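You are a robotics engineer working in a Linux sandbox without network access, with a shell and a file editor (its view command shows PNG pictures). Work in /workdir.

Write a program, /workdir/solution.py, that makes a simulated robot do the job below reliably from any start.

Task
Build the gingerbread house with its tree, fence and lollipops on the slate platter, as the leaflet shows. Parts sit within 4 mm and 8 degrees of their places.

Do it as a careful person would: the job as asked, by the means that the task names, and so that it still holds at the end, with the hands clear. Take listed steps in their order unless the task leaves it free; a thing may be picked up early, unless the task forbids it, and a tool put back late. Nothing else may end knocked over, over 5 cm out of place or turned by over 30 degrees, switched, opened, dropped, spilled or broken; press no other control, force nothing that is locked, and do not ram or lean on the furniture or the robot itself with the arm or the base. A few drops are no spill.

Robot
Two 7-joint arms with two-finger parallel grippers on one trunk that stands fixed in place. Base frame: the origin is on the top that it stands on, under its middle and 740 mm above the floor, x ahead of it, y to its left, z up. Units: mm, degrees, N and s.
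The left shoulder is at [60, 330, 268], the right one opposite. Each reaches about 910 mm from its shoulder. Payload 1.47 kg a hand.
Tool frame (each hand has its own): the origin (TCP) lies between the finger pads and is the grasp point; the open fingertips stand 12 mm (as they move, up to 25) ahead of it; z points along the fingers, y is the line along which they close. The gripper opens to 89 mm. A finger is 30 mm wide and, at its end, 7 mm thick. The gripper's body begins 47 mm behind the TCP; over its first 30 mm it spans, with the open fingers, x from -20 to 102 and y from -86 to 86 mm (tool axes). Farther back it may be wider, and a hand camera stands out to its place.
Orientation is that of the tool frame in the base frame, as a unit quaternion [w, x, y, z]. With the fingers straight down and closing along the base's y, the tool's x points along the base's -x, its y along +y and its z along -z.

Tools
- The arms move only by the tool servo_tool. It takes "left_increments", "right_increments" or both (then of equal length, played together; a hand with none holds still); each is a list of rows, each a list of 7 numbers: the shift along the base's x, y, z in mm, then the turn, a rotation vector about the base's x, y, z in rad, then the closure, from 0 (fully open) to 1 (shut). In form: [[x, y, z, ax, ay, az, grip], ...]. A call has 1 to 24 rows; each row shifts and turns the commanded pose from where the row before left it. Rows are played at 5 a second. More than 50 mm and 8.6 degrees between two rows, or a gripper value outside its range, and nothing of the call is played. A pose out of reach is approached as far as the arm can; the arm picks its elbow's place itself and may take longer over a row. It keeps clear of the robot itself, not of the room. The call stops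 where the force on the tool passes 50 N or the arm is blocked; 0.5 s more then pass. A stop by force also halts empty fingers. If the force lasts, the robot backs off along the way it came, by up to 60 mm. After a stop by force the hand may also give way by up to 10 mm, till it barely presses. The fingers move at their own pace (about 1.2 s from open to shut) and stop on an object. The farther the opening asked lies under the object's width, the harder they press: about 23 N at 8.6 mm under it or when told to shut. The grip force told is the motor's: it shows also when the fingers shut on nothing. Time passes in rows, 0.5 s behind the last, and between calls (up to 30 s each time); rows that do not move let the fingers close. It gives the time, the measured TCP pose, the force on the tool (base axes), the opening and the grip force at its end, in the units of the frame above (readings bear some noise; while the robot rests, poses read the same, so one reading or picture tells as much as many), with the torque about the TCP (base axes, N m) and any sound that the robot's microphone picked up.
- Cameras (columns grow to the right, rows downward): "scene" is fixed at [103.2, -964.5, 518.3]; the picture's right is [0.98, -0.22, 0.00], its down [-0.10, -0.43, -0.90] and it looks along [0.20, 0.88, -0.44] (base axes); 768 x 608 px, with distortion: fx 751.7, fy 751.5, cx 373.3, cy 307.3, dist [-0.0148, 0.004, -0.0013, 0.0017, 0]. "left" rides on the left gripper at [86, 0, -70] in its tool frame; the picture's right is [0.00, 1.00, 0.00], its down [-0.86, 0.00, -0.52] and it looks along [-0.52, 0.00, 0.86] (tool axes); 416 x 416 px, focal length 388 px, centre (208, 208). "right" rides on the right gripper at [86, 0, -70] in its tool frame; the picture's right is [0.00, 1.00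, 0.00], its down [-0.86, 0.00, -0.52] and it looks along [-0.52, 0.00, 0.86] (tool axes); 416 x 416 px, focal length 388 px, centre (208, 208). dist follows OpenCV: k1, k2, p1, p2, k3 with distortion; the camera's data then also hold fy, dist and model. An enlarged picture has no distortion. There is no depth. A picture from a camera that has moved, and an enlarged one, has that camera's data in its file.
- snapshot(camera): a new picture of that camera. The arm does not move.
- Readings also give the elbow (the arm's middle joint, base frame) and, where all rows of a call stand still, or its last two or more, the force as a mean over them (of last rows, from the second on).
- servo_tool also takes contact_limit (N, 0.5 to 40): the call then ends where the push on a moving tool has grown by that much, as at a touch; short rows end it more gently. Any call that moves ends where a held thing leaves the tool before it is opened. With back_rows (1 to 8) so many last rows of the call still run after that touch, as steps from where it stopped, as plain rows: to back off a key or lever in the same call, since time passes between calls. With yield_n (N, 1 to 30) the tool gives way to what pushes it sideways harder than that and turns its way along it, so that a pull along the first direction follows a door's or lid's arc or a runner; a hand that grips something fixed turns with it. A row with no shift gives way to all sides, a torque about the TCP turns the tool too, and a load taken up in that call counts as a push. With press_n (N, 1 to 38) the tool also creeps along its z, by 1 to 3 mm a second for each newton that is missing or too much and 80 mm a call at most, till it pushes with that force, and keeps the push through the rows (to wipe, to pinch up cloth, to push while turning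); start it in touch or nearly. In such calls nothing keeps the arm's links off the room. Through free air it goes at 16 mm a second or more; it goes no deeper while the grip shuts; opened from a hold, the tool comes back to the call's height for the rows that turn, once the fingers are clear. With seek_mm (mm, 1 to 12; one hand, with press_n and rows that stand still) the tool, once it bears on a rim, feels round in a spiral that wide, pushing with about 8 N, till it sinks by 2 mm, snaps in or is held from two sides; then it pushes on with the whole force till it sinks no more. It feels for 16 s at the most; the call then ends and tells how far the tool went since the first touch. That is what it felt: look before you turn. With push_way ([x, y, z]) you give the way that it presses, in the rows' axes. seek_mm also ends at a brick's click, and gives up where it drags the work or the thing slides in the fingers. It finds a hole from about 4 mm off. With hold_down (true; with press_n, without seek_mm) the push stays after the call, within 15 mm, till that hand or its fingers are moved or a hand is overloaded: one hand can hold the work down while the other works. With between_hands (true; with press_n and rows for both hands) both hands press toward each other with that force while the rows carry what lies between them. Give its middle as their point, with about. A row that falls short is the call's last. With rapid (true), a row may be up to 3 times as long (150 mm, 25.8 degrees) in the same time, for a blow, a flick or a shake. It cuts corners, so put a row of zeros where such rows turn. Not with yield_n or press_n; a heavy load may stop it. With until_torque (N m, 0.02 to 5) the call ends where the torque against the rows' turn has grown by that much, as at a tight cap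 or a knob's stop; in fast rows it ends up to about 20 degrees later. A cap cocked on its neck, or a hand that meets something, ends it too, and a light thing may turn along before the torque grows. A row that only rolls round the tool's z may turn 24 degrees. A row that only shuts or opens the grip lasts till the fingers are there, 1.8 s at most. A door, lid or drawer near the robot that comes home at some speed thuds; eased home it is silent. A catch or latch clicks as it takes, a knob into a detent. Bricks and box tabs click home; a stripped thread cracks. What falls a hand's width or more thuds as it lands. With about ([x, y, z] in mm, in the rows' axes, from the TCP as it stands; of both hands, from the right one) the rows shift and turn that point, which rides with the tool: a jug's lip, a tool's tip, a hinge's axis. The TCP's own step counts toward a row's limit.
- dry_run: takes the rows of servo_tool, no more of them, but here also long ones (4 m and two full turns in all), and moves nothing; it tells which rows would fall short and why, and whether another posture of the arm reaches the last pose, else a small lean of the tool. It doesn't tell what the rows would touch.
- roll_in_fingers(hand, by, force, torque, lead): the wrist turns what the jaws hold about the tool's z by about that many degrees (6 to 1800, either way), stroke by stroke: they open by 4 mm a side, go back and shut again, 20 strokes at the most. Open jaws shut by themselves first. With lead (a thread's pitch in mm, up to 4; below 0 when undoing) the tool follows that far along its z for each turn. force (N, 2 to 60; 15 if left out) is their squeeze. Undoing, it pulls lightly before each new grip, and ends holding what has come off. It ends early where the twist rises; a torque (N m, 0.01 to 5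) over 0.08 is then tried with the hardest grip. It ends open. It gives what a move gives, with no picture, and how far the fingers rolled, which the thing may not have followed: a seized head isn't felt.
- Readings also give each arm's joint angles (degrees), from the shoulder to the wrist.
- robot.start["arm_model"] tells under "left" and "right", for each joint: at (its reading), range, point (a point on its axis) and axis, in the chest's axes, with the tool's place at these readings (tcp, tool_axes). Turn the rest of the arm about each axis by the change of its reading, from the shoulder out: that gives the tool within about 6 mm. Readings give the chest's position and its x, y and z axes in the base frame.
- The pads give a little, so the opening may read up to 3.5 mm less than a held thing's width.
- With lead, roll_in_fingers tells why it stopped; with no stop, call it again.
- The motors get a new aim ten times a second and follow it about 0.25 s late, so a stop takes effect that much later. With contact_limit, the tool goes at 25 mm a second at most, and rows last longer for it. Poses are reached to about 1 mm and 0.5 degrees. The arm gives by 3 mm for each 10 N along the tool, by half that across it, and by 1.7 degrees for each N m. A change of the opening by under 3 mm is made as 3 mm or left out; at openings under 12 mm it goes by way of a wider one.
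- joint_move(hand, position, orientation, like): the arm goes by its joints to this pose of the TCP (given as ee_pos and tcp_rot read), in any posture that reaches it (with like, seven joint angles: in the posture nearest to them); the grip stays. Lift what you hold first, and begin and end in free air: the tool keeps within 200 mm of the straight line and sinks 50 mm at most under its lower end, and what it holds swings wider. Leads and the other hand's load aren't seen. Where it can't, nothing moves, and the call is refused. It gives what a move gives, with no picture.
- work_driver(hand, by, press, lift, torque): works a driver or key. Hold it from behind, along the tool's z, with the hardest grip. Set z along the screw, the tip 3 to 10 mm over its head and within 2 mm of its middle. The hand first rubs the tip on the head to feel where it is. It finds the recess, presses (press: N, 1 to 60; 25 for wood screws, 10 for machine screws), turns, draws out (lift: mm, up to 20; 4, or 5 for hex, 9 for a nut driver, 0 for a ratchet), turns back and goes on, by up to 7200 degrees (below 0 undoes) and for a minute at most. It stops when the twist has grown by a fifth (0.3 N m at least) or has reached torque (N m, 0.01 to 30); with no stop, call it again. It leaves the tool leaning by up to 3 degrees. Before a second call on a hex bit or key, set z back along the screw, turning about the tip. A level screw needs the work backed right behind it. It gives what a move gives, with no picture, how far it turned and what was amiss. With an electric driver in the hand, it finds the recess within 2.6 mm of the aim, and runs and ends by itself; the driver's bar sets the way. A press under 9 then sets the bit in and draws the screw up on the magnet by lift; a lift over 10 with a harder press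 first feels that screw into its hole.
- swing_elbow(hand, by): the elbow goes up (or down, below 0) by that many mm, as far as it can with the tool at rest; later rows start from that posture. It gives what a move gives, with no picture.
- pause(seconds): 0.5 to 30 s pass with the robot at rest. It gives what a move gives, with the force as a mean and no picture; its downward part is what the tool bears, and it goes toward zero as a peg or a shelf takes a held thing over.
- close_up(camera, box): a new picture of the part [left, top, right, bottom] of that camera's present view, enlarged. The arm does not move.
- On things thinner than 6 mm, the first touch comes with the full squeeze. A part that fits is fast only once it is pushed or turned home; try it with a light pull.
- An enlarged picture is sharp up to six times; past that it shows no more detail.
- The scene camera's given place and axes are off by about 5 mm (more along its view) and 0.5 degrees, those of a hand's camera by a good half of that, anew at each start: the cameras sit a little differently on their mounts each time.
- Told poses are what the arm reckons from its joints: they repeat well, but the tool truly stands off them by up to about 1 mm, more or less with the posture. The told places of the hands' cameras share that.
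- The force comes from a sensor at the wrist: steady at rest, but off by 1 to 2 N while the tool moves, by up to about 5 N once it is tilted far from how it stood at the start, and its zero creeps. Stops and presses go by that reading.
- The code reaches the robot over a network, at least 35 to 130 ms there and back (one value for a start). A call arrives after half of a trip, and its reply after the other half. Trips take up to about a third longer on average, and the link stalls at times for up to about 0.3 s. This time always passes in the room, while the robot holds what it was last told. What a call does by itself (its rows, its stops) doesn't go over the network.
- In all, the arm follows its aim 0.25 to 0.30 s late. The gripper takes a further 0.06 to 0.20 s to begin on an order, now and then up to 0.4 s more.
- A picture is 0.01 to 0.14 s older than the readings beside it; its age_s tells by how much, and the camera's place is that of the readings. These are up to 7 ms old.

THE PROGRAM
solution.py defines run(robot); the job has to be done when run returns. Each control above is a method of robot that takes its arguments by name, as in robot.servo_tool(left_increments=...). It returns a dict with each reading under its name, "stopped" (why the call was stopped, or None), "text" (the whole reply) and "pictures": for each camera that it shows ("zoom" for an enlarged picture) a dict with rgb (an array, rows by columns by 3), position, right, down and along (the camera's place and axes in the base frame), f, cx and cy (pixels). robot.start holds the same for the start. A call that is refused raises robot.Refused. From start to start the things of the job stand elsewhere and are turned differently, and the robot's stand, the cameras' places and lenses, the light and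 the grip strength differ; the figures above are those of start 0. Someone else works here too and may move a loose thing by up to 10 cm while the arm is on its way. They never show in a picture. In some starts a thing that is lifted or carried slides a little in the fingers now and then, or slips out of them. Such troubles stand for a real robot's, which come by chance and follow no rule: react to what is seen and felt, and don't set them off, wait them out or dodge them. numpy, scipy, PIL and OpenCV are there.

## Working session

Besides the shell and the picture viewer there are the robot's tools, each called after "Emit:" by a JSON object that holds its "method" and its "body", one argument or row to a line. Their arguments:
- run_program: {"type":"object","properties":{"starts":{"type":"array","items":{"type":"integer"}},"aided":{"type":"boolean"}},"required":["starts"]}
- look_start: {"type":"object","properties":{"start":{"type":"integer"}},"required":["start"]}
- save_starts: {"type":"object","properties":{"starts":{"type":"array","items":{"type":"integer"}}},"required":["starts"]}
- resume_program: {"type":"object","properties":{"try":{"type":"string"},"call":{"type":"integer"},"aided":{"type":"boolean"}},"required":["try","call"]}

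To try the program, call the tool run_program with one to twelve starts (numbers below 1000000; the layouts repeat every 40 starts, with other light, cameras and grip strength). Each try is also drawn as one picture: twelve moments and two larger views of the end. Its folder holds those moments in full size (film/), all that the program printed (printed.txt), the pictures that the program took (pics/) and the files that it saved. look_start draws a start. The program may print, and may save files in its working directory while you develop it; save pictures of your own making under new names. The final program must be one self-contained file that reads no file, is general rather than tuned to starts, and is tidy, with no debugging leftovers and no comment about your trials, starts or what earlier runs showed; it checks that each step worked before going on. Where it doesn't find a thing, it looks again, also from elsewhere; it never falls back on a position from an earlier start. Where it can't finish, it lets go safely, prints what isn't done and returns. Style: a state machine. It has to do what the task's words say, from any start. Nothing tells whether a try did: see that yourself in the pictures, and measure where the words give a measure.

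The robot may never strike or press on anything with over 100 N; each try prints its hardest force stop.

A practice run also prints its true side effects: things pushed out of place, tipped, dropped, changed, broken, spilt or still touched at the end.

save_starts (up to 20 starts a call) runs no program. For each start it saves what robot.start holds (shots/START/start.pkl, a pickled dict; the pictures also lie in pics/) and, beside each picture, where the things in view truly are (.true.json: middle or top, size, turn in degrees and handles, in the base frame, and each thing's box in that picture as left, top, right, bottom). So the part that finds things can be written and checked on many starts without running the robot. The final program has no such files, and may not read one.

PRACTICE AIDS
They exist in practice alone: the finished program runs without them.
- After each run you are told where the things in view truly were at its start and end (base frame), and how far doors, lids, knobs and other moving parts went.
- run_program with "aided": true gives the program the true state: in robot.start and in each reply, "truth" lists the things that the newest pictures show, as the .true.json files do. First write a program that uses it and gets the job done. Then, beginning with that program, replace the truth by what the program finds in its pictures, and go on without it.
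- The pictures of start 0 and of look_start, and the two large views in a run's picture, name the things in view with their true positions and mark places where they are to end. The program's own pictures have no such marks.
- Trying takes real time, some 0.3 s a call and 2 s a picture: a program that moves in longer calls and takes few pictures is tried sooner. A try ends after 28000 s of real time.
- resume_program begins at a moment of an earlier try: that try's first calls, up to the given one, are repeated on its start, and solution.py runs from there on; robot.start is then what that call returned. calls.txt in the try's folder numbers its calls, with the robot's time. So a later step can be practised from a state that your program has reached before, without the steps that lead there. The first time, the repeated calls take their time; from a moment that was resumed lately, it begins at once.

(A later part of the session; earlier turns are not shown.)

```bash
cd /workdir/dev; cat src/10_stock* src/04_scene*
```

```text
# ----------------------------------------------------------------------------- keeping track

OVERVIEW = {"left": [(200, 110), (440, 90)], "right": [(200, -190), (440, -200), (440, -500), (210, -520)]}
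NUDGED = Doubt((1.5, 1.5, 0.2), (0.1, 0.1, 0.5))


def spread_out(points, spacing):
    """The points, in their order, that lie no nearer than the spacing to an earlier kept one."""
    kept = []
    for point in points:
        if all(np.linalg.norm(point - other) > spacing for other in kept):
            kept.append(point)
    return kept


def colour_cast(views):
    """How much redder and yellower than it is a camera's views show the table between the arms."""
    points = np.insert(np.mgrid[100:300:10, -300:300:10].reshape(2, -1).T, 2, 0, axis=1)
    seen = [shades(view.colours(points[None])[0, view.frames(view.project(points))]) for view in views]
    return np.array([0, *(np.median(np.hstack(seen)[1:], axis=1) - TABLE_TINT)])


def clutter(views, things):
    """A thing that stands wherever most views show neither the bare table, nor a known thing, nor the wide floor."""
    grid = np.mgrid[90:620:8, -640:340:8].T
    points = np.insert(grid.reshape(-1, 2), 2, 0, axis=1)
    votes = 100 * (np.min([thing.distance(points) for thing in things], axis=0) < 20)
    for view in views:
        (light, *tints), framed = shades_at(view, points)
        plain = (np.abs(np.transpose(tints) - TABLE_TINT).max(1) < 0.17) & (light > view.table[0] - 1.5)
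        votes += framed * ~hidden(view.pose[:3, 3], points, things + view.fingers, view.robot) * (2 * plain - 1)
    marked = cv2.erode((votes <= 0).reshape(grid.shape[:2]).astype(np.uint8), np.ones((2, 2)))
    _, patches = cv2.connectedComponents(marked)
    marked[np.bincount(patches.ravel())[patches] > 500] = 0
    return Thing("clutter", np.eye(4), model=Model(Clutter(Footprint(marked, grid[0, 0], 8))))


class Table:
    """What is known to be on the table, and the looking that tells it."""

    def __init__(self, rig):
        self.rig = rig
        self.things = [Thing("trunk", np.eye(4))]
        self.things += [Thing("arm foot", shift(*arm.shoulder[:2])) for arm in rig.arms.values()]
        # Till the leaflet has been seen, the arms keep out of the far side's lower part.
        self.unseen = [Thing("leaflet", shift(420, y) @ turn(Y, LEAFLET_LEAN)) for y in (-100, -400)]
        self.clutter = []
        self.sides = itertools.cycle([(-65, 65, 0), (-100, 35, -30), (100, -35, 30)])

    def of(self, kind):
        return [thing for thing in self.things if thing.kind == kind]

    @property
    def platter(self):
        return self.of("platter")[0]

    def parts(self):
        """The known parts of the kit that no hand holds."""
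        return [thing for thing in self.obstacles() if thing.kind in KIT]

    def obstacles(self):
        held = [arm.held for arm in self.rig.arms.values()]
        return [thing for thing in self.things if thing not in held] + self.unseen + self.clutter

    def missing(self):
        return KIT - collections.Counter(thing.kind for thing in self.things)

    def picture(self, arm, target=None, radius=None):
        """A view from where the arm stands; with a target, enlarged to a radius round it."""
        self.rig.rest()
        if radius is None:
            reply = self.rig.robot.snapshot(camera=arm.side)
        else:
            p = apply(inverse(arm.tool @ CAMERA_MOUNT), target)
            half = int(np.clip(FOCAL_LENGTH * radius / max(p[2], 1), 35, PICTURE_SIZE / 2))
            column, row = np.clip(PICTURE_SIZE / 2 + FOCAL_LENGTH * p[:2] / max(p[2], 1), half, PICTURE_SIZE - half)
            box = [int(column) - half, int(row) - half, int(column) + half, int(row) + half]
            reply = self.rig.robot.close_up(camera=arm.side, box=box)
        return View(next(iter(reply["pictures"].values())), arm, self.rig.arms.values())

    def visit(self, arms, points, options, sweep=(0, 0, 0)):
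        """Takes one of the arms to the best viewpoint among (cost, tool pose) options. Tells which, or None.

        Room is left for the other arm to move by sweep.
        """
        things = self.obstacles()
        for _ in range(2):
            plans = {}
            for arm in arms:
                other, others = self.rig.other(arm), self.rig.other_volume(arm)
                others = np.vstack([others, others + (*sweep, 0)]) if any(sweep) else others
                plans[arm] = plan_view(arm, points, options, things, others, other.volume(hand_spheres(other.opening)))
            arm = min(arms, key=lambda a: plans[a][0])
            if plans[arm][1] is None:
                break
            try:
                self.rig.travel(arm, plans[arm][1], things)
                return arm
            except NoWay:
                continue
        return None

    def look(self, target, distance, azimuth, elevation, arms=None):
        """A list of one view of a target, from about the given direction; empty where there is no way."""
        arms = arms or [arm for arm in self.rig.arms.values() if arm.held is None]
        options = [(abs(a) / 50 + abs(e) / 30, aiming(target, distance, azimuth + a, min(elevation + e, 90)))
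                   for a in range(-80, 81, 20) for e in (-12, 0, 12, 24)]
        arm = self.visit(arms, target[None] + 30 * Z, options)
        return [self.picture(arm)] if arm else []

    def look_round(self, spot, distance):
        """Views of a spot from above and from three sides; other sides each time."""
        views, azimuths = self.look(spot, distance + 60, 0, 90), next(self.sides)
        for azimuth in azimuths:
            views += self.look(spot, distance, azimuth, 50)
        return views

    def overview(self, attempt):
        """Views of the whole table from above; each further attempt takes them from elsewhere."""
        views, offset = [], 50 * min(attempt, 1) * heading(140 * attempt)[:2]
        for side, spots in OVERVIEW.items():
            arm = self.rig.arms[side]
            self.rig.park(self.rig.other(arm), self.obstacles())
            for x, y in np.add(spots, offset):
                options = [(abs(a) / 20 + lean / 10, aiming((x, y, 0), 490, a, 90 - lean))
                           for a in (0, -20, 20) for lean in ((0, 5) if x < 300 else (5, 10))]
                if self.visit([arm], np.array([[x, y, 200.0]]), options):
                    views.append(self.picture(arm))
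            self.rig.park(arm, self.obstacles())
            own = [view for view in views if view.arm is arm]
            if own and not arm.calibrated:
                arm.cast = colour_cast(own)
        return views

    def seek(self, views, patterns, region=TABLE):
        """Adds the things of the best fitting pattern to the known ones, and tells them."""
        found = find(views, patterns, self.things, region) or []
        self.things += found
        return found

    def calibrate(self, views):
        """Learns how the cameras sit on their mounts, from views of the platter from both sides."""
        centre = self.platter.middle
        for arm in self.rig.arms.values():
            views += self.look(centre, 290, -70, 65, [arm]) + self.look(centre, 290, 70, 65, [arm])
            self.rig.park(arm, self.obstacles())
        Fit(views, {self.platter: RESTING}, self.things, 8.0, calibrate=True)

    def seek_rack(self, views, kind):
        """Finds a rack with its biscuits, and makes sure of them from two more sides. Tells whether it did."""
        pattern = rack_pattern(kind, list(zip(PACKING[kind], CHANNELS)))
        found = self.seek(views, [pattern])
        if found:
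            centre = found[0].pose[:3, 3] + 30 * Z
            views += self.look(centre, 330, -35, 55) + self.look(centre, 330, 35, 55)
            self.things = [thing for thing in self.things if thing not in found]
            if not self.seek(views, [pattern], (centre[:2] - 25, centre[:2] + 25)):
                self.things += found
        return bool(found)

    def seek_lying(self, views):
        """Seeks the missing parts where they may lie level: on the table, the candy stick also on its rest."""
        for kind in list(self.missing().elements()):
            supports = (6, 0) if kind == "candy stick" else (0,)
            found = self.seek(views, [lying_pattern(kind, support) for support in supports])
            if found and kind == "candy stick" and found[0].pose[2, 3] > 9 and not self.of("stick rest"):
                pose = found[0].pose
                self.things.append(Thing("stick rest", shift(*pose[:2, 3]) @ turn(Z, bearing(pose[:3, 2]))))

    def inland(self, point):
        """How far a point lies within the ring of things that stand on the table: beyond it, the floor may begin."""
        corners = np.vstack([apply(thing.pose, list(itertools.product(*zip(thing.model.low, thing.model.high))))
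                             for thing in self.things if thing.kind not in KIT])
        ring = cv2.convexHull(corners[corners[:, 2] < 5, :2].astype(np.float32))
        return cv2.pointPolygonTest(ring, (float(point[0]), float(point[1])), True)

    def free_spots(self, near):
        """A few bare spots near a point with much room round them."""
        spots = np.array([(*spot, 15) for spot in itertools.product(range(150, 560, 15), range(-580, 200, 15))
                          if self.inland(spot) > 40])
        room = np.min([thing.distance(spots) for thing in self.obstacles()], axis=0)
        merit = np.minimum(room, 110) - 0.1 * np.linalg.norm(spots - near, axis=1)
        return spread_out([spots[i, :2] for i in np.argsort(-merit) if room[i] > 45], 70)[:5]

    def refit(self, views, part, others={}):
        """Fits a part that is thought to be at rest where it was. Tells the Fit; a poor one changes nothing."""
        before = {thing: thing.pose for thing in (*others, part)}
        doubt, guesses = Doubt(1.5, 3), []
        if part.kind == "lollipop" and part.base is self.platter:
            hole = part.pose @ shift(z=MOUND_HEIGHT / 2 - STEM_LENGTH)
            doubt = Doubt(0.4, 8, centre=hole[:3, 3], colours=["candy"])
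            guesses = [hole @ turn(heading(a), 9) @ inverse(hole) @ part.pose for a in (0, 120, 240)]
        fit = best_fit(views, {**others, part: doubt}, self.things, part, guesses)
        if fit.match[part] < GOOD_MATCH or fit.seen[part] < 40:
            for thing, pose in before.items():
                thing.pose = pose
        return fit

    def refit_base(self, views, base):
        """Checks the platter or a rack against the views, and finds it anew if it has been moved."""
        before, riders = base.pose, [(thing.kind, thing.offset) for thing in self.things if thing.base is base]
        fit = Fit(views, {base: NUDGED}, self.things)
        if fit.match[base] < GOOD_MATCH or (riders and base is not self.platter):
            base.pose = before
        if fit.seen[base] > 150 and fit.match[base] < 0.35:
            rest = [thing for thing in self.things if base not in (thing, thing.base)]
            found = find(views, [platter_pattern() if base is self.platter else rack_pattern(base.kind, riders)], rest)
            base.pose = found[0].pose if found else before

    def refit_part(self, views, part):
        """Checks a part against the views: it is forgotten if it is gone, and serves no step if it has shifted."""
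        before = part.pose
        fit = self.refit(views, part)
        if fit.seen[part] > 60 and fit.match[part] < 0.35:
            self.things.remove(part)
        elif part.step and in_place(part, self.platter.pose @ part.step.pose):
            part.pose = before
        else:
            part.step = None

    def take_stock(self, spot, distance=350):
        """Looks round a spot, checks the known things there and seeks the missing parts there."""
        views = self.look_round(np.append(spot[:2], 30), distance)
        for base in [self.platter, *(rack for kind in PACKING for rack in self.of(kind))]:
            self.refit_base(views, base)
        for part in sorted(self.parts(), key=lambda part: -part.middle[2]):
            if not (part.step and covered(part, self.things)):
                self.refit_part(views, part)
        for kind in list(self.missing().elements()):
            self.things += filter(None, [find_fallen(views, kind, self.things, (spot[:2] - 160, spot[:2] + 160))])

    def hunt(self, attempt):
        """Seeks the missing parts all over the table, with a closer look wherever their colour shows."""
        views = self.overview(attempt)
        self.seek_lying(views)
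        for kind in self.missing():
            seeds = Stains(views, kind, self.things).seeds(TABLE, 20)
            nearest = np.argsort(np.linalg.norm(seeds - self.platter.middle, axis=1))
            for spot in spread_out(seeds[nearest], 120)[:5]:
                if kind in self.missing():
                    self.take_stock(spot)
# ----------------------------------------------------------------------------- the room


class Thing:
    """Something on the table, with the pose it was last seen at. It moves with its base, if it has one."""

    def __init__(self, kind, pose, base=None, model=None):
        self.kind, self.model, self.base = kind, model or MODELS[kind], base
        self.pose = pose
        self.step = None    # the step that it serves, once it is in its place
        self.fumbles = 0    # how often a hand went for it in vain where it is now

    @property
    def pose(self):
        return self.offset if self.base is None else self.base.pose @ self.offset

    @pose.setter
    def pose(self, pose):
        self.offset = pose if self.base is None else inverse(self.base.pose) @ pose

    def ride(self, base):
        pose, self.base = self.pose, base
        self.pose = pose

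    @property
    def middle(self):
        return apply(self.pose, (self.model.low + self.model.high) / 2)

    def distance(self, points):
        """Signed distance of points from the thing; from far away, that from its bounds."""
        p = apply(inverse(self.pose), points)
        d = np.linalg.norm(np.maximum(np.maximum(self.model.low - p, p - self.model.high), 0), axis=-1)
        near = d < 90
        if near.any():
            d[near] = self.model.distance(p[near])
        return d


def covered(part, things):
    """Whether a part that is in its place rests on this one."""
    points = apply(part.pose, np.vstack(list(part.model.edges.values()))[:, :3])
    path = np.vstack([points + height * Z for height in (4, 7, 12)])
    return any(thing.distance(path).min() < -1.5 for thing in things if thing.step and thing is not part)


def fingers(tool, opening):
    return [Thing("finger", tool @ turn(Z, a) @ shift(0, opening / 2, tip_reach(opening))) for a in (0, 180)]


ROOM = {"x": (-150, 700), "y": (-800, 510), "z": (0, 900)}
TRAVEL_MARGIN = 20.0
JOINT_LEVERS = np.array([1, 1, 0.8, 0.8, 0.5, 0.5, 0.2])


def room_gap(spheres, things):
    """For each sphere, the gap to the table, the room's bounds and the things."""
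    low, high = np.array(list(ROOM.values()), float).T
    centres = spheres[..., :3]
    d = np.minimum(centres - low, high - centres).min(-1)
    for thing in things:
        d = np.minimum(d, thing.distance(centres))
    return d - spheres[..., 3]


def hand_slack(tool, opening, things):
    """How much room the hand has beyond what it needs: little at the fingers, more behind."""
    d = room_gap(place_spheres(tool, hand_spheres(opening)), things)
    return d[:FINGER_SPHERES].min() - 0.3, d[FINGER_SPHERES:].min() - 4


def arm_gap(arm, postures, load, things, others):
    """At each posture, how much room the links have, and the arm beyond what the robot keeps from itself."""
    body, hand = arm.spheres(postures, load)
    links = room_gap(body[:, 2:], things).min(1) - 10
    root = np.concatenate([np.tile(arm.column, (len(postures), 1, 1)), body[:, :4]], axis=1)
    own = np.minimum(sphere_gap(hand, root) - 26, sphere_gap(body[:, 10:], root) - 31)
    other = np.minimum(sphere_gap(hand, others) - 45, sphere_gap(body, others) - 45)
    return np.min([links, own, other], axis=0)


def plan_reach(arm, tools, opening, things, others):
    """The cost and first posture of a straight run through tool poses, or None."""
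    stops = [tools[0]]
    for a, b in zip(tools, tools[1:]):
        count = int(np.ceil(max(gap(a, b)[0] / 25, gap(a, b)[1] / 10, 1)))
        stops += [blend(a, b, (i + 1) / count) for i in range(count)]
    fingers = body = 20.0
    for tool in stops[::-1]:
        slack = hand_slack(tool, opening, things)
        fingers, body = min(fingers, slack[0]), min(body, slack[1])
        if min(fingers, body) < 0:
            return None
    load = hand_spheres(opening)
    options = arm.postures(tools[-1])
    options = options[np.argsort(arm.awkwardness(options))]
    options = options[arm.awkwardness(options) < 9][::4][:40]
    if not len(options):
        return None
    room = arm_gap(arm, options, load, things, others)
    costs = np.where(room < 0, np.inf, arm.reluctance(options) + 2 * np.maximum(1 - room / 20, 0))
    if not np.isfinite(costs.min()):
        return None
    chain = [options[np.argmin(costs)]]
    for tool in stops[-2::-1]:
        chain.append(arm.follow(chain[-1], tool))
        if chain[-1] is None:
            return None
    chain = np.array(chain)
    if arm_gap(arm, chain, load, things, others).min() < 0:
        return None
    return max(costs.min(), arm.reluctance(chain).max()) + 1.5 * (1 - body / 20), chain[-1]


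def plan_route(arm, goal, things, others, detour=0):
    """Postures that lead clear of everything from where the arm is to the goal, or None.

    Each detour above 1 gives another, roundabout route.
    """
    start, load = arm.joints, arm.load()

    def gaps(postures):
        """The room from the things, from the robot itself and from the floor that the hand is to stay over."""
        hand = arm.spheres(postures, load)[1]
        rooms = [room_gap(hand, things).min(1), arm_gap(arm, postures, load, things, others) + 15,
                 TRAVEL_MARGIN + 0.3 * (lowest(hand) - arm.floor)]
        return np.column_stack(rooms), hand[:, 0, :3]

    end_gaps, ends = gaps(np.array([start, goal]))

    def advance(a, b):
        """The postures from a toward b that are clear. The margins may shrink toward the route's ends, to what there is."""
        postures = np.linspace(a, b, int(np.abs(b - a).max() / 2.5) + 2)
        for first in range(0, len(postures), 12):
            least, tips = gaps(postures[first:first + 12])
            allowed = end_gaps - 2 + 0.12 * np.linalg.norm(tips[:, None] - ends, axis=-1)[..., None]
            blocked = (least < np.minimum(allowed.min(1), TRAVEL_MARGIN)).any(1)
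            if blocked.any():
                return postures[:first + np.argmax(blocked)]
        return postures

    def clear(a, b):
        return np.allclose([a, *advance(a, b)][-1], b)

    def grow(tree, aim):
        """Leads the nearest branch of a tree toward an aim, and tells the branch."""
        branch = tree[np.argmin(np.linalg.norm((np.array([b[-1] for b in tree]) - aim) * JOINT_LEVERS, axis=1))]
        postures = advance(branch[-1], aim)
        arrived = np.allclose(postures[-1:], aim) and len(postures) > 0
        if arrived or len(postures) > 3:
            branch = branch + [postures[-1 if arrived else -2]]
            tree.append(branch)
        return branch

    def shortened(route):
        if detour > 1:
            return route[1:]
        kept, i = [], 0
        while i < len(route) - 1:
            i = next(j for j in range(len(route) - 1, i, -1) if j == i + 1 or clear(route[i], route[j]))
            kept.append(route[i])
        return kept

    if end_gaps[1, :2].min() < 0:
        return None
    if detour < 2 and clear(start, goal):
        return [goal]
    tools = [arm.tool_at(q) for q in (start, goal)]
    for height in min(tool[2, 3] for tool in tools) + np.array([25, 50, 75, 100, 135, 180, 240] * (detour < 2)):
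        vias = [arm.follow(q, moved(tool, max(height - tool[2, 3], 0) * Z)) for q, tool in zip((start, goal), tools)]
        if all(q is not None for q in vias) and clear(*vias) and clear(start, vias[0]) and clear(vias[1], goal):
            return shortened([start, *vias, goal])
    random = np.random.default_rng([detour, len(arm.shunned)])
    trees = [[[start]], [[goal]]]
    for number, boldness in enumerate(np.linspace(1, 2, 900)):
        aim = start + (goal - start) * random.uniform() + boldness * random.normal(size=7) * (30, 20, 10, 25, 20, 25, 25)
        aim = np.clip(aim - (0, 12, 0, 0, 0, -10, 0), arm.limits[:, 0] + 10, arm.limits[:, 1] - 10)
        aim[3] = max(aim[3], 45)
        way = 1 if number % 2 else -1
        first = grow(trees[::way][0], aim)
        second = grow(trees[::way][1], first[-1])
        if np.allclose(first[-1], second[-1]):
            return shortened((first + second[-2::-1])[::way])
    return None


def plan_high_routes(arm, goal, things, others):
    """Yields the tool poses along routes by the joints."""
    for route in filter(None, (plan_route(arm, goal, things, others, detour) for detour in range(3))):
        yield [arm.tool_at(q) for a, b in zip([arm.joints, *route], route)
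               for q in np.linspace(a, b, int(np.abs(b - a).max() / 6) + 2)[1:]]


def plan_low_routes(arm, goal, things, others):
    """Yields clear routes (tool poses) to a posture's tool pose; the lower one keeps the held part, the sooner."""
    load, start, end = arm.load(), arm.tool, arm.tool_at(goal)
    across = np.cross(Z, unit((end - start)[:3, 3] * (X + Y)))
    routes = []
    for bulge, (first, last) in itertools.product((0, -45, 45, -100, 100), ((0, 1), (0.5, 1), (0, 0.5))):
        count = int(max((gap(start, end)[0] + abs(bulge)) / 18, np.abs(goal - arm.joints).max() / (last - first) / 9)) + 3
        shares = np.linspace(0, 1, count)[:, None]
        turned = np.clip((shares - first) / (last - first), 0, 1)
        tools = arm.links(arm.joints + turned * (goal - arm.joints))[6] @ arm.rest
        tools[:, :3, 3] = (start[:3, 3] + shares * (end - start)[:3, 3] + bulge * np.sin(np.pi * shares) * across) * (X + Y)
        spheres = np.array([place_spheres(tool, load) for tool in tools])
        heights = np.maximum(TRAVEL_MARGIN - lowest(spheres), arm.floor - lowest(spheres[:, FINGER_SPHERES + 8:HAND_SPHERES]))
        blocked = np.arange(count)
        while len(blocked) and heights.max() < 300:
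            lack = TRAVEL_MARGIN - 1 - room_gap(spheres[blocked] + heights[blocked, None, None] * (0, 0, 1, 0), things).min(1)
            blocked = blocked[lack > 0]
            heights[blocked] += np.maximum(lack[lack > 0], 5)
        if not len(blocked):
            tools[:, 2, 3] = np.max([heights[np.clip(np.arange(count) + i, 0, count - 1)] for i in (-1, 0, 1)], axis=0)
            falls = tools[:, 2, 3] + lowest(spheres[:, HAND_SPHERES:])
            routes.append((falls.mean() + 0.7 * count, [*tools[1:], end]))
    for _, tools in sorted(routes, key=lambda route: route[0]):
        chain = list(itertools.accumulate(tools, lambda q, tool: q if q is None else arm.follow(q, tool), initial=arm.joints))
        if chain[-1] is not None and arm_gap(arm, np.array(chain[1:]), load, things, others).min() > 0:
            yield tools
```

```bash
cd /workdir/dev; cat src/05_rig* src/06_view*; grep -n "def plan_nudge" -A48 src/09_plan*; grep -n "def look_alikes" -A14 src/*; cat ed.py
```

```text
# ----------------------------------------------------------------------------- motion


class Trouble(Exception):
    """A step did not work."""


class NoWay(Trouble):
    """An arm can't get where it is to go."""


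PARKED = {"left": shift(360, 380, 400) @ turn(Z, 170) @ POINTING_DOWN,
          "right": shift(300, -520, 400) @ turn(Z, 170) @ POINTING_DOWN}
SLACK_GRIP = 1.0    # a lesser squeeze means that the fingers are empty
MAX_ROWS = 24


def increment(start, end, count=1):
    """The shift and turn of each of so many rows that lead from one pose to another."""
    return (np.concatenate([(end - start)[:3, 3], rotation_vector(start, end)]) / count).tolist()


class Rig:
    """The robot's controls, with the state of both arms kept up to date."""

    def __init__(self, robot):
        self.robot = robot
        self.arms = {side: Arm(robot.start, side) for side in ("left", "right")}
        self.parking, self.parked_volume = {}, {}
        for side, arm in self.arms.items():
            options = arm.postures(PARKED[side])
            self.parking[side] = options[np.argmin(arm.awkwardness(options))]
            self.parked_volume[side] = arm.volume(hand_spheres(FULL_OPENING), self.parking[side])

    @property
    def holder(self):
        """The arm that holds a part, or None."""
        return next((arm for arm in self.arms.values() if arm.held is not None), None)

    def other(self, arm):
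        return self.arms["left" if arm.side == "right" else "right"]

    def other_volume(self, arm, parked=False):
        other = self.other(arm)
        return self.parked_volume[other.side] if parked else other.volume(other.load())

    def call(self, control, **arguments):
        try:
            reply = getattr(self.robot, control)(**arguments)
        except self.robot.Refused as refusal:
            raise NoWay(f"{control} was refused: {refusal}")
        for arm in self.arms.values():
            arm.read(reply)
        if self.holder and self.holder.squeeze < SLACK_GRIP:
            raise Trouble("the part has left the fingers")
        return reply["stopped"]

    def rest(self, seconds=0.8):
        self.call("pause", seconds=seconds)

    def jaws(self, arm, opening):
        arm.closure = float(np.clip(1 - opening / FULL_OPENING, 0, 1))
        self.call("servo_tool", **{arm.side + "_increments": [[0, 0, 0, 0, 0, 0, arm.closure]]})

    def glide(self, arm, tools, pace=25.0, **options):
        """Straight moves through tool poses, at most pace mm a row. Tells why it stopped, or None."""
        rows = []
        for a, b in zip([arm.tool, *tools], tools):
            distance, angle = gap(a, b)
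            count = int(np.ceil(max(distance / pace, angle / 7.5, 1)))
            rows += [increment(a, b, count) + [arm.closure]] * count
        for first in range(0, len(rows), MAX_ROWS):
            stopped = self.call("servo_tool", **{arm.side + "_increments": rows[first:first + MAX_ROWS]}, **options)
            if stopped:
                return stopped
        return None

    def move(self, arm, tools, pace=25.0):
        """Like glide, through free air."""
        stopped = self.glide(arm, tools, pace)
        if stopped or gap(arm.tool, tools[-1])[0] > 6:
            raise Trouble(f"the {arm.side} arm fell short: {stopped}")

    def swing(self, arm, posture):
        """A move by the joints, in halves where the tool would stray far from a straight line."""
        tips = np.array([arm.tool_at(q)[:3, 3] for q in np.linspace(arm.joints, posture, 9)])
        astray = np.linalg.norm(tips - np.linspace(tips[0], tips[-1], 9), axis=1).max()
        if astray > 120 or tips[:, 2].min() < min(tips[0, 2], tips[-1, 2]) - 25:
            self.swing(arm, (arm.joints + posture) / 2)
        tool = arm.tool_at(posture)
        x, y, z, w = Rotation.from_matrix(tool[:3, :3]).as_quat().tolist()
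        stopped = self.call("joint_move", hand=arm.side, position=tool[:3, 3].tolist(),
                            orientation=[w, x, y, z], like=posture.tolist())
        if stopped:
            raise Trouble(f"the {arm.side} arm was stopped: {stopped}")

    def travel(self, arm, posture, things):
        """Brings an arm to a posture, clear of everything."""
        for detour in range(4):
            route = plan_route(arm, posture, things, self.other_volume(arm), detour)
            if route is None:
                break
            try:
                for stop in route:
                    if arm.astray(stop) > 4:
                        self.swing(arm, stop)
                    if arm.astray(stop) > 45:
                        raise NoWay("the arm chose another posture")
                return
            except NoWay:
                continue
        arm.shunned.append(posture)
        raise NoWay(f"no free way for the {arm.side} arm")

    def can_follow(self, arm, tools):
        """Whether the robot tells that the arm gets through the tool poses."""
        stops = [arm.tool, *tools[::-1][::len(tools) // MAX_ROWS + 1][::-1]]
        rows = [increment(a, b) + [arm.closure] for a, b in zip(stops, stops[1:])]
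        try:
            return "fall short" not in self.robot.dry_run(**{arm.side + "_increments": rows})["text"]
        except self.robot.Refused:
            return False

    def carry(self, arm, posture, things):
        """Like travel, but where it can, slowly and low: the parts are brittle and lightly held."""
        situation = arm, posture, things, self.other_volume(arm)
        routes = itertools.chain(itertools.islice(plan_low_routes(*situation), 4), plan_high_routes(*situation))
        tools = next((tools for tools in routes if self.can_follow(arm, tools)), None)
        self.move(arm, tools or [moved(arm.tool, 50 * Z)], 20)
        if not tools or arm.astray(posture) > 70:
            self.travel(arm, posture, things)

    def park(self, arm, things):
        """Takes an arm out of the way; the other one goes first where it bars the way."""
        other = self.other(arm)
        if arm.astray(self.parking[arm.side]) > 45:
            try:
                self.travel(arm, self.parking[arm.side], things)
            except NoWay:
                self.travel(other, self.parking[other.side], things)
                self.travel(arm, self.parking[arm.side], things)


# ----------------------------------------------------------------------------- views

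PICTURE_SIZE = 416
FOCAL_LENGTH = 388.0
TABLE_TINT = (0.2, 0.36)


def camera_pose(picture):
    axes = np.column_stack([picture["right"], picture["down"], picture["along"]])
    return frame(Rotation.from_matrix(axes).as_matrix(), picture["position"])


def aiming(target, distance, azimuth, elevation):
    """The tool pose whose camera looks at a target, heading along azimuth and down by elevation."""
    looking_ahead = frame(np.column_stack([Y, Z, X]))
    camera = shift(*target) @ turn(Z, azimuth) @ turn(Y, elevation) @ shift(-distance) @ looking_ahead
    return camera @ inverse(CAMERA_MOUNT)


class View:
    """A picture, the pose of its camera and the parts of the robot that may hide things in it."""

    def __init__(self, picture, arm, arms):
        self.rgb = cv2.GaussianBlur(picture["rgb"].astype(np.float32), (0, 0), 0.5)
        self.f, self.centre = picture["f"], np.array([picture["cx"], picture["cy"]]) - 0.5
        self.arm = arm
        self.robot = np.vstack([a.volume(hand_spheres(a.opening)[FINGER_SPHERES:]) for a in arms])
        self.fingers = [finger for a in arms for finger in fingers(a.tool, a.opening)]
        self.told = camera_pose(picture)
        self.pose = self.told @ arm.correction

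    def shades(self):
        return shades(self.rgb, self.arm.cast)

    def table(self):
        """The shade of the bare table."""
        return np.array([np.median(self.shades[0, ::4, ::4]), *TABLE_TINT])

    def project(self, points):
        p = apply(inverse(self.pose), points)
        return self.centre + self.f * p[..., :2] / np.maximum(p[..., 2:], 1.0)

    def colours(self, points):
        """The picture's colours at points, given in rows and columns."""
        return cv2.remap(self.rgb, self.project(points).astype(np.float32), None, cv2.INTER_LINEAR,
                         borderMode=cv2.BORDER_REPLICATE)

    def frames(self, pixels, border=3):
        return ((pixels > border) & (pixels < PICTURE_SIZE - 1 - border)).all(-1)


def strikes(origins, ways, lengths, things):
    """Which rays run into one of the things."""
    struck = np.zeros(len(origins), bool)
    for thing in things:
        p, d = apply(inverse(thing.pose), origins), ways @ thing.pose[:3, :3]
        ends = (np.array([thing.model.low, thing.model.high])[:, None] - p) / np.where(np.abs(d) < 1e-6, 1e-6, d)
        first, last = np.maximum(ends.min(0).max(1), 1.0), np.minimum(ends.max(0).min(1), lengths)
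        rays = np.flatnonzero((first < last) & ~struck)
        if len(rays):
            t = np.linspace(first[rays], last[rays], min(int((last - first)[rays].max() / 2.5) + 3, 40))
            struck[rays] = (thing.model.distance(p[rays] + t[..., None] * d[rays]) < -0.45).any(0)
    return struck


def hidden(eye, points, things, robot):
    """Which points the things or the robot's spheres hide from an eye."""
    ways, lengths = unit(eye - points), np.linalg.norm(eye - points, axis=1)
    robot = robot[np.linalg.norm(robot[:, :3] - eye, axis=1) > robot[:, 3] + 5]
    offsets = robot[:, :3] - points[:, None]
    along = np.clip(dot(offsets, ways[:, None]), 0, lengths[:, None])
    behind = (np.linalg.norm(offsets - along[..., None] * ways[:, None], axis=-1) < robot[:, 3]).any(1)
    return behind | strikes(points, ways, lengths, things)


def plan_view(arm, points, options, things, others, screens):
    """The cost and posture of the (cost, tool pose) option that best shows the points past the screening spheres."""
    load, best = arm.load(), (np.inf, None)
    for cost, tool in sorted(options, key=lambda option: option[0]):
        if cost >= best[0]:
            break
        hand = place_spheres(tool, load)
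        if min(room_gap(hand, things).min(), sphere_gap(hand, others), lowest(hand) - arm.floor + 32) < TRAVEL_MARGIN:
            continue
        eye = (tool @ CAMERA_MOUNT)[:3, 3]
        cost += 6 * hidden(eye, points, things, np.vstack([hand, screens])).mean()
        postures = arm.postures(tool)[::3] if cost < best[0] else []
        if len(postures):
            costs = cost + 0.3 * arm.reluctance(postures) + np.abs(postures - arm.joints).sum(1) / 600
            postures, costs = postures[np.argsort(costs)[:30]], np.sort(costs)[:30]
            free = np.flatnonzero(arm_gap(arm, postures, load, things, others) > 10)
            if len(free) and costs[free[0]] < best[0] - 0.05 and plan_route(arm, postures[free[0]], things, others):
                best = costs[free[0]], postures[free[0]]
    return best


285:def plan_nudge(rig, part, things, inland, former):
286-    """An arm, its first posture and the ends of a level push by shut fingers that gives a part more room; or None.
287-
288-    The part is to ram nothing, nor to get nearer to the table's edge (inland tells how far a point is from that),
289-    and should not return to its former places.
290-    """
291-    rest, options = [t for t in things if t is not part], []
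292-    spheres, fingers = place_spheres(part.pose, part.model.spheres()), hand_spheres(0)[:FINGER_SPHERES]
293-    for degrees in bearing(np.cross(Z, part.pose[:3, 1])) + np.arange(0, 360, 15):
294-        way = heading(degrees)
295-        rooms = room_gap(spheres + np.outer(np.linspace(0, NUDGE, 16), (*way, 0))[:, None] + (0, 0, 1, 0), rest)
296-        rammed = rooms[1:].min() < min(rooms[0].min(), 0) - 2
297-        if rammed or inland(part.middle + NUDGE * way) < min(inland(part.middle), 10):
298-            continue
299-        gain = np.diff(np.minimum(rooms[[0, -1]], 30).mean(1))[0]
300-        gain -= sum(8 * ramp(np.linalg.norm(part.middle + NUDGE * way - place), 35, 15) for place in former)
301-        for aside, height, yaw in itertools.product((0, -9, 9, -18, 18), (1.5, 11, 20), range(0, 360, 90)):
302-            tips = shift(*part.middle[:2], lowest(spheres) + height) @ turn(Z, degrees) @ shift(y=aside) @ turn(Z, yaw)
303-            tool = pinch(tips @ POINTING_DOWN, 0)
304-            backs = np.arange(90, 0, -3)
305-            gaps = part.distance(apply(tool, fingers[:, :3]) - backs[:, None, None] * way) - fingers[:, 3]
306-            if gaps.min() < -1.5:
307-                back = backs[np.argmax(gaps.min(1) < 0)]
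308-                options.append((abs(aside) / 10 + height / 20 - gain / 2, [moved(tool, (d - back) * way) for d in (-10, NUDGE)]))
309-    for _, (start, end) in sorted(options, key=lambda option: option[0]):
310-        if min(hand_slack(start, 0, things)) > 1 + part.fumbles / 2:
311-            plans = [(plan_reach(arm, [moved(start, APPROACH * Z), start, end], 0, rest, rig.other_volume(arm, True)), arm)
312-                     for arm in rig.arms.values()]
313-            if any(plan for plan, _ in plans):
314-                (_, posture), arm = min((pair for pair in plans if pair[0]), key=lambda pair: pair[0][0])
315-                return arm, posture, start, end
316-    return None
src/02_parts.py:238:def look_alikes(kind):
src/02_parts.py-239-    """The turns, the first of them none, that leave a part's outline nearly as it is."""
src/02_parts.py-240-    if kind in ("wall", "fence"):
src/02_parts.py-241-        return [np.eye(4), shift(z=MODELS[kind].high[2]) @ turn(Y, 180)]
src/02_parts.py-242-    return FLIPS if kind == "roof" else [np.eye(4)]
src/02_parts.py-243-
src/02_parts.py-244-
src/02_parts.py-245-# How the kit is packed: the biscuits of each rack, channel by channel.
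src/02_parts.py-246-PACKING = {"wall rack": ["back gable", "door gable", "wall", "wall"],
src/02_parts.py-247-           "garden rack": ["pointed tree", "forked tree", "fence"]}
src/02_parts.py-248-CHANNELS = [shift(RACK_PITCH * (1.5 - i), 0, RACK_FLOOR) @ ACROSS for i in range(4)]
src/02_parts.py-249-
src/02_parts.py-250-
src/02_parts.py-251-class Step:
src/02_parts.py-252-    """A step of the leaflet: a kind of part, its pose on the platter and the height it is let down from."""
def sub(f,a,b):
    s=open(f).read(); assert s.count(a)==1,(f,a,s.count(a)); open(f,'w').write(s.replace(a,b))
def cut(f,a,b,new):
    s=open(f).read(); i=s.index(a); j=s.index(b,i) if b else len(s); open(f,'w').write(s[:i]+new+s[j:])
import glob
G,P,A,S,R,V,F,N,L,T,M=sorted(glob.glob('/workdir/dev/src/*.py')); DEV='/workdir/dev/x/dev.py'
```

```bash
cd /workdir/dev; grep -n "def find_fallen" -A50 src/08_find*; grep -n "look_alikes\|best_fit" src/*; sed -n 195,272p src/02_parts.py; cat x/exp13.py; cat x/dev.py
```

```text
237:def find_fallen(views, kind, known, region):
238-    """A part in whatever pose it came to rest in within a region, or None."""
239-    stains = Stains(views, kind, known)
240-    seeds = stains.seeds(region, 130)
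241-    if not len(seeds):
242-        return None
243-    best, most = None, GOOD_MATCH
244-    flips = look_alikes(kind)
245-    for pose in (pose @ flip for pose in breed_poses(stains, MODELS[kind], seeds, 10 // len(flips)) for flip in flips):
246-        part = Thing(kind, pose)
247-        if kind == "lollipop":
248-            ways = unit(np.random.default_rng(0).normal(size=(3000, 3)))
249-            aim_stem(views, part, ways[pose[2, 3] + STEM_LENGTH * ways[:, 2] > -4], known)
250-        for reach in (6.0, 3.0):
251-            fit = Fit(views, {part: Doubt(4, 6, centre=part.middle)}, known, reach)
252-        if fit.match[part] > most and fit.seen[part] > 60 and lowest(place_spheres(part.pose, part.model.spheres())) > -3:
253-            best, most = part, fit.match[part]
254-    if best is not None:
255-        lay_flat(views, best, known)
256-    return best
src/02_parts.py:238:def look_alikes(kind):
src/07_fit.py:176:def best_fit(views, doubts, things, part, guesses):
src/07_fit.py:182:    likely = [part.pose @ flip for flip in look_alikes(part.kind)]
src/07_fit.py:240:    fit = best_fit(views, {**doubts, part: doubt}, things, part, [pads @ slip @ inverse(pads) @ part.pose for slip in slips])
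src/08_find.py:244:    flips = look_alikes(kind)
src/10_stock.py:193:        fit = best_fit(views, {**others, part: doubt}, self.things, part, guesses)


GABLE = [(30.6, 0), (32.4, 4), (32.4, 29), (39.6, 29), (39.6, 4), (41.4, 0), (50, 0), (50, 37),
         (51.3, 42), (59.2, 53.3), (54.2, 56.9), (49.9, 52.3), (0, 87)]
BRANCHES = [(28, 0), (28, 8), (18, 24), (22.5, 24), (13, 43), (16.7, 43)]
STRIPES = [-50, *np.linspace(-44.55, 44.55, 12), 50]
GUMDROP = Turned([(3, 8), (13, 7.8), (18, 4.5)], "gumdrop", turn(X, -90))

MODELS = {
    "platter": Model(Block((0, 0, SLATE_TOP / 2), (170.6, 250.6, SLATE_TOP), 1.5, "slate"), *icing(),
                     *[Turned([(0, 11.2), (7, 10.5), (MOUND_HEIGHT, 7.5)], "icing", shift(*m)) for m in MOUNDS]),
    "wall rack": rack(4),
    "garden rack": rack(3, *[Turned([(RACK_FLOOR, 9), (23.5, 9)], None, shift(-57, y)) for y in (-30, 30)]),
    "stick rest": Model(Block((0, 0, 3), (80, 26, 6)), *[Block((x, 0, 6), (10, 26, 12)) for x in (-30, 30)]),
    "wall": Model(Biscuit([(50, 0), (50, 56), (41.4, 56), (39.6, 52), (39.6, 27), (32.4, 27), (32.4, 52),
                           (30.6, 56)])),
    "door gable": Model(Biscuit([(6, 36.5), (11, 28.4), (11, 0)] + GABLE)),
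    "back gable": Model(Biscuit(GABLE)),
    "forked tree": Model(Biscuit(BRANCHES + [(9.4, 58), (5.5, 58), (3.7, 54), (3.7, 29)])),
    "pointed tree": Model(Biscuit([(3.7, 31), (3.7, 4), (5.5, 0)] + BRANCHES + [(1.6, 74)])),
    "fence": Model(Biscuit([(35, 0), (35, 28), (28, 35), (21, 28), (14, 35), (7, 28), (0, 35)])),
    "roof": Model(Biscuit([(54, -29.5), (54, 29.5)]), GUMDROP),
    "candy stick": Model(*[Turned([(a, 6), (b, 6)], colour)
                           for a, b, colour in zip(STRIPES, STRIPES[1:], itertools.cycle(("white", "candy")))]),
    "lollipop": Model(Block((0, 0, 0), [2 * BALL_RADIUS] * 3, BALL_RADIUS, "candy"),
                      Turned([(-STEM_LENGTH, 1.0), (2 - STEM_LENGTH, 2.25), (-BALL_RADIUS, 2.25)], "white")),
    "leaflet": Model(Block((0, 0, 163), (2, 420, 326), 0.0, "paper")),
    "trunk": Model(Turned([(0, 57), (85, 57)]), Block((-28, 0, 97), (196, 52, 28)),
                   Turned([(0, 20), (900, 20)], None, shift(-10, 0, 105) @ turn(Y, -17))),
    "arm foot": Model(Turned([(0, 64), (12, 64)])),
    "finger": Model(Block((0, 3.6, -23), (31, 8, 47)), Block((0, 9, -36), (20, 10, 48))),
}


def roof_place(side):
    """The roof panel on the left (1) or right (-1) slope, its eave near the gables' hooks."""
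    return shift(*(HOUSE + 87 * Z)) @ turn(X, -side * ROOF_PITCH) @ shift(0, side * 31.0, 3) @ turn(X, 90)


ACROSS = turn(Z, 90)
FLIPS = [np.eye(4), turn(Z, 180)]


def look_alikes(kind):
    """The turns, the first of them none, that leave a part's outline nearly as it is."""
    if kind in ("wall", "fence"):
        return [np.eye(4), shift(z=MODELS[kind].high[2]) @ turn(Y, 180)]
    return FLIPS if kind == "roof" else [np.eye(4)]


# How the kit is packed: the biscuits of each rack, channel by channel.
PACKING = {"wall rack": ["back gable", "door gable", "wall", "wall"],
           "garden rack": ["pointed tree", "forked tree", "fence"]}
CHANNELS = [shift(RACK_PITCH * (1.5 - i), 0, RACK_FLOOR) @ ACROSS for i in range(4)]


class Step:
    """A step of the leaflet: a kind of part, its pose on the platter and the height it is let down from."""

    def __init__(self, name, kind, pose, height):
        self.name, self.kind, self.pose, self.height = name, kind, pose, height


STEPS = [
    Step("right wall", "wall", shift(*(HOUSE - 36 * Y)), 13),
    Step("left wall", "wall", shift(*(HOUSE + 36 * Y)), 13),
    Step("back gable", "back gable", shift(*(HOUSE + 36 * X)) @ ACROSS, 63),
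    Step("door gable", "door gable", shift(*(HOUSE - 36 * X)) @ ACROSS, 63),
    Step("left roof", "roof", roof_place(1), 14),
    Step("right roof", "roof", roof_place(-1), 14),
    Step("candy stick", "candy stick", shift(*(HOUSE + 94.5 * Z)) @ turn(Y, 90), 14),
    Step("forked tree", "forked tree", shift(*TREE) @ ACROSS, 13),
    Step("pointed tree", "pointed tree", shift(*TREE), 65),
    Step("fence", "fence", shift(*FENCE) @ ACROSS, 13),
    Step("left lollipop", "lollipop", shift(*(MOUNDS[0] + STEM_LENGTH * Z)), 19),
    Step("right lollipop", "lollipop", shift(*(MOUNDS[1] + STEM_LENGTH * Z)), 19),
]
KIT = collections.Counter(step.kind for step in STEPS)
def experiment(B):
    rng=np.random.default_rng(int(abs(sum(B.rig.robot.start['left_ee_pos']))*10)+SEED)
    DROPS.update({s.name:rng.uniform(0,0.9) for s in STEPS if rng.uniform()<0.45})
    note('DROPS',{k:round(v,2) for k,v in DROPS.items()}); B.run()
SEED=1
import pickle, time, sys
class Rec:
    def __init__(s,robot): s._r=robot; s.start=robot.start; s.Refused=robot.Refused; s.calls=[]; s.last=None; s.time=0
    def __getattr__(s,n):
        f=getattr(s._r,n)
        def g(**a):
            try: r=f(**a)
            except s.Refused as e: s.calls.append((n,a,str(e))); note('REFUSED',n,str(e)[:150]); raise
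            s.calls.append((n,a,{k:v for k,v in r.items() if k not in('pictures','truth')})); s.last=r; s.time=r.get('time',s.time)
            if r.get('stopped') and 'contact_limit' not in a: note('STOPPED',n,r['stopped'][:150])
            return r
        return g
LOG=[]; FITS=[]; NOTES=[]; B=None
def note(*a): NOTES.append('%4d %4.0f '%(len(B.rig.robot.calls),B.rig.robot.time)+' '.join(str(x) for x in a))
_print=print
def print(*a,**k): note('PRINT',*a); _print(*a,**k)
np.set_printoptions(precision=1,suppress=True,linewidth=200)
def clutter_points(T):
    if not T.clutter: return None
    f=T.clutter[0].model.solids[0].footprint
    return np.insert(f.low+f.cell*np.argwhere(f.field<0)[:,::-1],2,0,axis=1)
def clutter_from(pts):
    if pts is None: return []
    m=np.zeros((123,67),np.uint8); c=np.round((pts[:,:2]-(90,-640))/8).astype(int); m[c[:,1],c[:,0]]=1
    _,pa=cv2.connectedComponents(m); m[np.bincount(pa.ravel())[pa]>500]=0
    return [Thing('clutter',np.eye(4),model=Model(Clutter(Footprint(m,np.array([90,-640]),8))))]
_picture=Table.picture
def picture(s,arm,*a,**k):
    v=_picture(s,arm,*a,**k); r=s.rig.robot.last; A=s.rig.arms
    v.i=len(LOG)
    LOG.append(dict(name=B.state+' '+(B.step.name if B.step else ''),side=arm.side,picture=next(iter(r['pictures'].values())),truth=r.get('truth'),call=len(s.rig.robot.calls),
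        tools={k:a.tool for k,a in A.items()},joints={k:a.joints for k,a in A.items()},openings={k:a.opening for k,a in A.items()},corr={k:a.correction for k,a in A.items()},cast={k:a.cast for k,a in A.items()},
        clutter=clutter_points(s),things=[(t.kind,t.pose.copy(),t.step and t.step.name) for t in s.things],held={k:(None if a.held is None else s.things.index(a.held),a.grip) for k,a in A.items()}))
    return v
Table.picture=picture
_fit=Fit.__init__
def fit_init(s,views,doubts,things,*a,**k):
    before=[t.pose for t in doubts]; _fit(s,views,doubts,things,*a,**k)
    fn=sys._getframe(1).f_code.co_name
    if fn in('settle','best_fit','find_fallen'): s.before=before; return
    logfit(s,before)
def logfit(s,before,tag=''):
    views,doubts=s.views,s.doubts
    FITS.append(dict(state=B.state,views=[v.i for v in views],poses=[v.pose for v in views],things=[(t.kind,t.pose.copy()) for t in s.things],n=len(doubts),before=before,match=list(s.match.values())))
    out=[]
    for t,b in zip(doubts,before):
        ax=doubts[t].axes
        out.append('%s m%.2f/%d %s %s'%(t.kind[:7],s.match[t],s.seen[t],(t.middle-Thing(t.kind,b).middle)@ax,np.degrees(rotation_vector(b,t.pose))@ax) if t.kind!='platter' else 'P m%.2f/%d %s'%(s.match[t],s.seen[t],(t.pose-b)[:2,3]))
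    note('   fit#%d'%(len(FITS)-1),[v.i for v in views][-4:],' | '.join(out),tag)
Fit.__init__=fit_init
_bf=best_fit
def best_fit(views,doubts,things,part,guesses):
    before=[t.pose for t in doubts]; f=_bf(views,doubts,things,part,guesses)
    if B.state not in('search','inspect','survey') or f.seen[part]>40 and (f.match[part]<0.5 or B.state=='inspect'): logfit(f,before,'misfit %.1f %.1f'%misfit(part,B.goal(part.step)) if part.step else '')
    return f
_as=aim_stem
def aim_stem(views,l,ways,things,*a):
    b=l.pose[:3,2].copy(); r=_as(views,l,ways,things,*a)
    if len(ways)<900: note('   stem margin %.1f turned %.1f'%(r,angle_between(b,l.pose[:3,2])))
    return r
_ff=find_fallen
def find_fallen(views,kind,known,region):
    t0=time.process_time(); p=_ff(views,kind,known,region)
    FITS.append(dict(state='fallen',kind=kind,region=region,views=[v.i for v in views],poses=[v.pose for v in views],things=[(t.kind,t.pose.copy()) for t in ([p] if p else [])+known],n=int(p is not None)))
    note('   fallen#%d'%(len(FITS)-1),kind,p and (p.middle,p.pose[:3,1],p.pose[:3,2]),'cpu %.0f'%(time.process_time()-t0)); return p
def wrap(name):
    f=getattr(Builder,name)
    def g(s):
        s.state=name; t0=time.process_time(); plan=s.plan
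        if name in('approach',): note('==',s.step.name,s.plan.arm.side,'cost %.1f'%s.plan.cost,'width %.0f'%s.plan.grasp.width,'HANDOVER' if s.plan.then else '' if s.plan.landing.ghost.base else 'RELAY')
        try: return f(s)
        except Trouble: raise
        except Exception:
            import traceback; note('BUG',traceback.format_exc()); _print('BUG'); raise
        finally:
            x=''
            if s.plan and name in('pick','hand_over','insert'): a=s.plan.arm; x='open %.1f squeeze %.1f'%(a.opening,a.squeeze)
            if plan and name in('insert','check'): x+=' misfit %.1f %.1f'%misfit(plan.part,plan.landing.ghost.pose)
            if plan and name=='check' and plan.part.kind=='lollipop': x+=' TRUE tilt %s'%[t['tilt'] for t in LOG[-1]['truth'] or [] if 'lolli' in t['name']]
            dt=time.process_time()-t0
            if x or dt>8: note(name,x,'cpu %.0f'%dt)
    g.__name__=name
    setattr(Builder,name,g)
for n in [n for n,f in vars(Builder).items() if callable(f) and f.__code__.co_argcount==1 and n not in('run','measure','undone','review','plan_step','candidates','blocker')]: wrap(n)
_carry=Rig.carry; _move=Rig.move; DROPS=globals().get('DROPS',{})
def carry(s,arm,posture,things):
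    t0=time.process_time(); s.route=None; s.carrying=True
    try: _carry(s,arm,posture,things)
    finally: s.carrying=False
    if s.route is None: note('   HIGH CARRY')
def move(s,arm,tools,*a,**k):
    if getattr(s,'carrying',0):
        s.route=tools; sp=arm.held.model.spheres()
        f=[lowest(place_spheres(t@arm.grip,sp)) for t in tools]
        share=DROPS.pop(B.step.name,None)
        if share is not None:
            n=int(share*len(tools))+1; _move(s,arm,tools[:n],*a,**k); note('   INJECTED DROP at',arm.held.middle,'fall %.0f'%f[n-1]); s.jaws(arm,arm.opening+10)
        _move(s,arm,tools,*a,**k)
        note('   low carry n %d fall mean %.0f max %.0f astray %.0f'%(len(tools),np.mean(f),max(f),arm.astray(B.plan.place_posture)))
    else: _move(s,arm,tools,*a,**k)
Rig.carry=carry; Rig.move=move
def restore_builder(B,l):
    T=B.table; T.things=[Thing(k,p) for k,p,s in l['things']]; T.unseen=[]
    T.clutter=clutter_from(l.get('clutter'))
    for t,(k,p,s) in zip(T.things,l['things']):
        t.step=next((x for x in STEPS if x.name==s),None)
        if t.step: t.ride(T.platter)
        elif k in KIT:
            for rk in PACKING:
                if k in PACKING[rk] and T.of(rk) and np.linalg.norm((p-T.of(rk)[0].pose)[:2,3])<65 and p[2,2]>0.9 and abs(p[2,3]-8)<2: t.ride(T.of(rk)[0])
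    for s,a in B.rig.arms.items():
        a.correction,a.calibrated=l['corr'][s],True; a.cast=l['cast'][s] if 'cast' in l else old_cast(B,s); a.closure=1-a.opening/89
        if l['held'][s][0] is not None:
            a.held,a.grip=T.things[l['held'][s][0]],l['held'][s][1]; a.held.ride(None); a.held.pose=a.tool@a.grip; a.closure=1-(a.opening-1.3)/89
    for a in B.rig.arms.values(): a.floor=66
    B.step=next((x for x in STEPS if l['name'].endswith(x.name)),None)
def old_cast(B,side):
    vs=[View(l['picture'],B.rig.arms[side],B.rig.arms.values()) for l in B.D['log'][:6] if l['side']==side]
    return colour_cast(vs)
def truth(name):
    return [t for t in B.rig.robot.last.get('truth') or [] if name in t['name']]
def run(robot):
    global B
    global RESUME
    if 'RESUMES' in globals(): RESUME=RESUMES[min(RESUMES,key=lambda t:abs(t-robot.start['time']))]
    if 'RESUME' in globals():
        D=pickle.load(open('/workdir/runs/%s/log.pkl'%RESUME[0],'rb')); robot.start={**D['start'],**robot.start}
    robot=Rec(robot); B=Builder(robot); B.state=''
    if 'RESUME' in globals(): B.D=D; restore_builder(B,D['log'][RESUME[1]])
    try: experiment(B) if 'experiment' in globals() else B.run()
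    finally:
        open('notes.txt','w').write('\n'.join(NOTES)+'\n')
        pickle.dump(dict(start=robot.start,log=LOG,fits=FITS,calls=robot.calls),open('log.pkl','wb'))
_review=Builder.review
def review(s):
    _review(s); tr=[l for l in LOG[-8:] if l['truth']]
    seen={}
    for l in tr:
        for t in l['truth']:
            if 'centre' in t and any(w in t['name'] for w in ('wall','gable','roof','stick','tree','fence','lolli')) and 'holder' not in t['name'] and 'rest' not in t['name']: seen[(t['name'],tuple(np.round(np.array(t['centre'])/3)))]=t
    for t in seen.values():
        d=min([np.linalg.norm(p.middle-t['centre']) for p in s.table.things if p.kind in KIT and p.kind.split()[-1][:4] in t['name']] or [999])
        if d>(9 if 'roof' in t['name'] or 'lolli' in t['name'] else 4): note('   TRUTH off %.0f'%d,t['name'],t['centre'],'tilt',t.get('tilt'))
Builder.review=review
```

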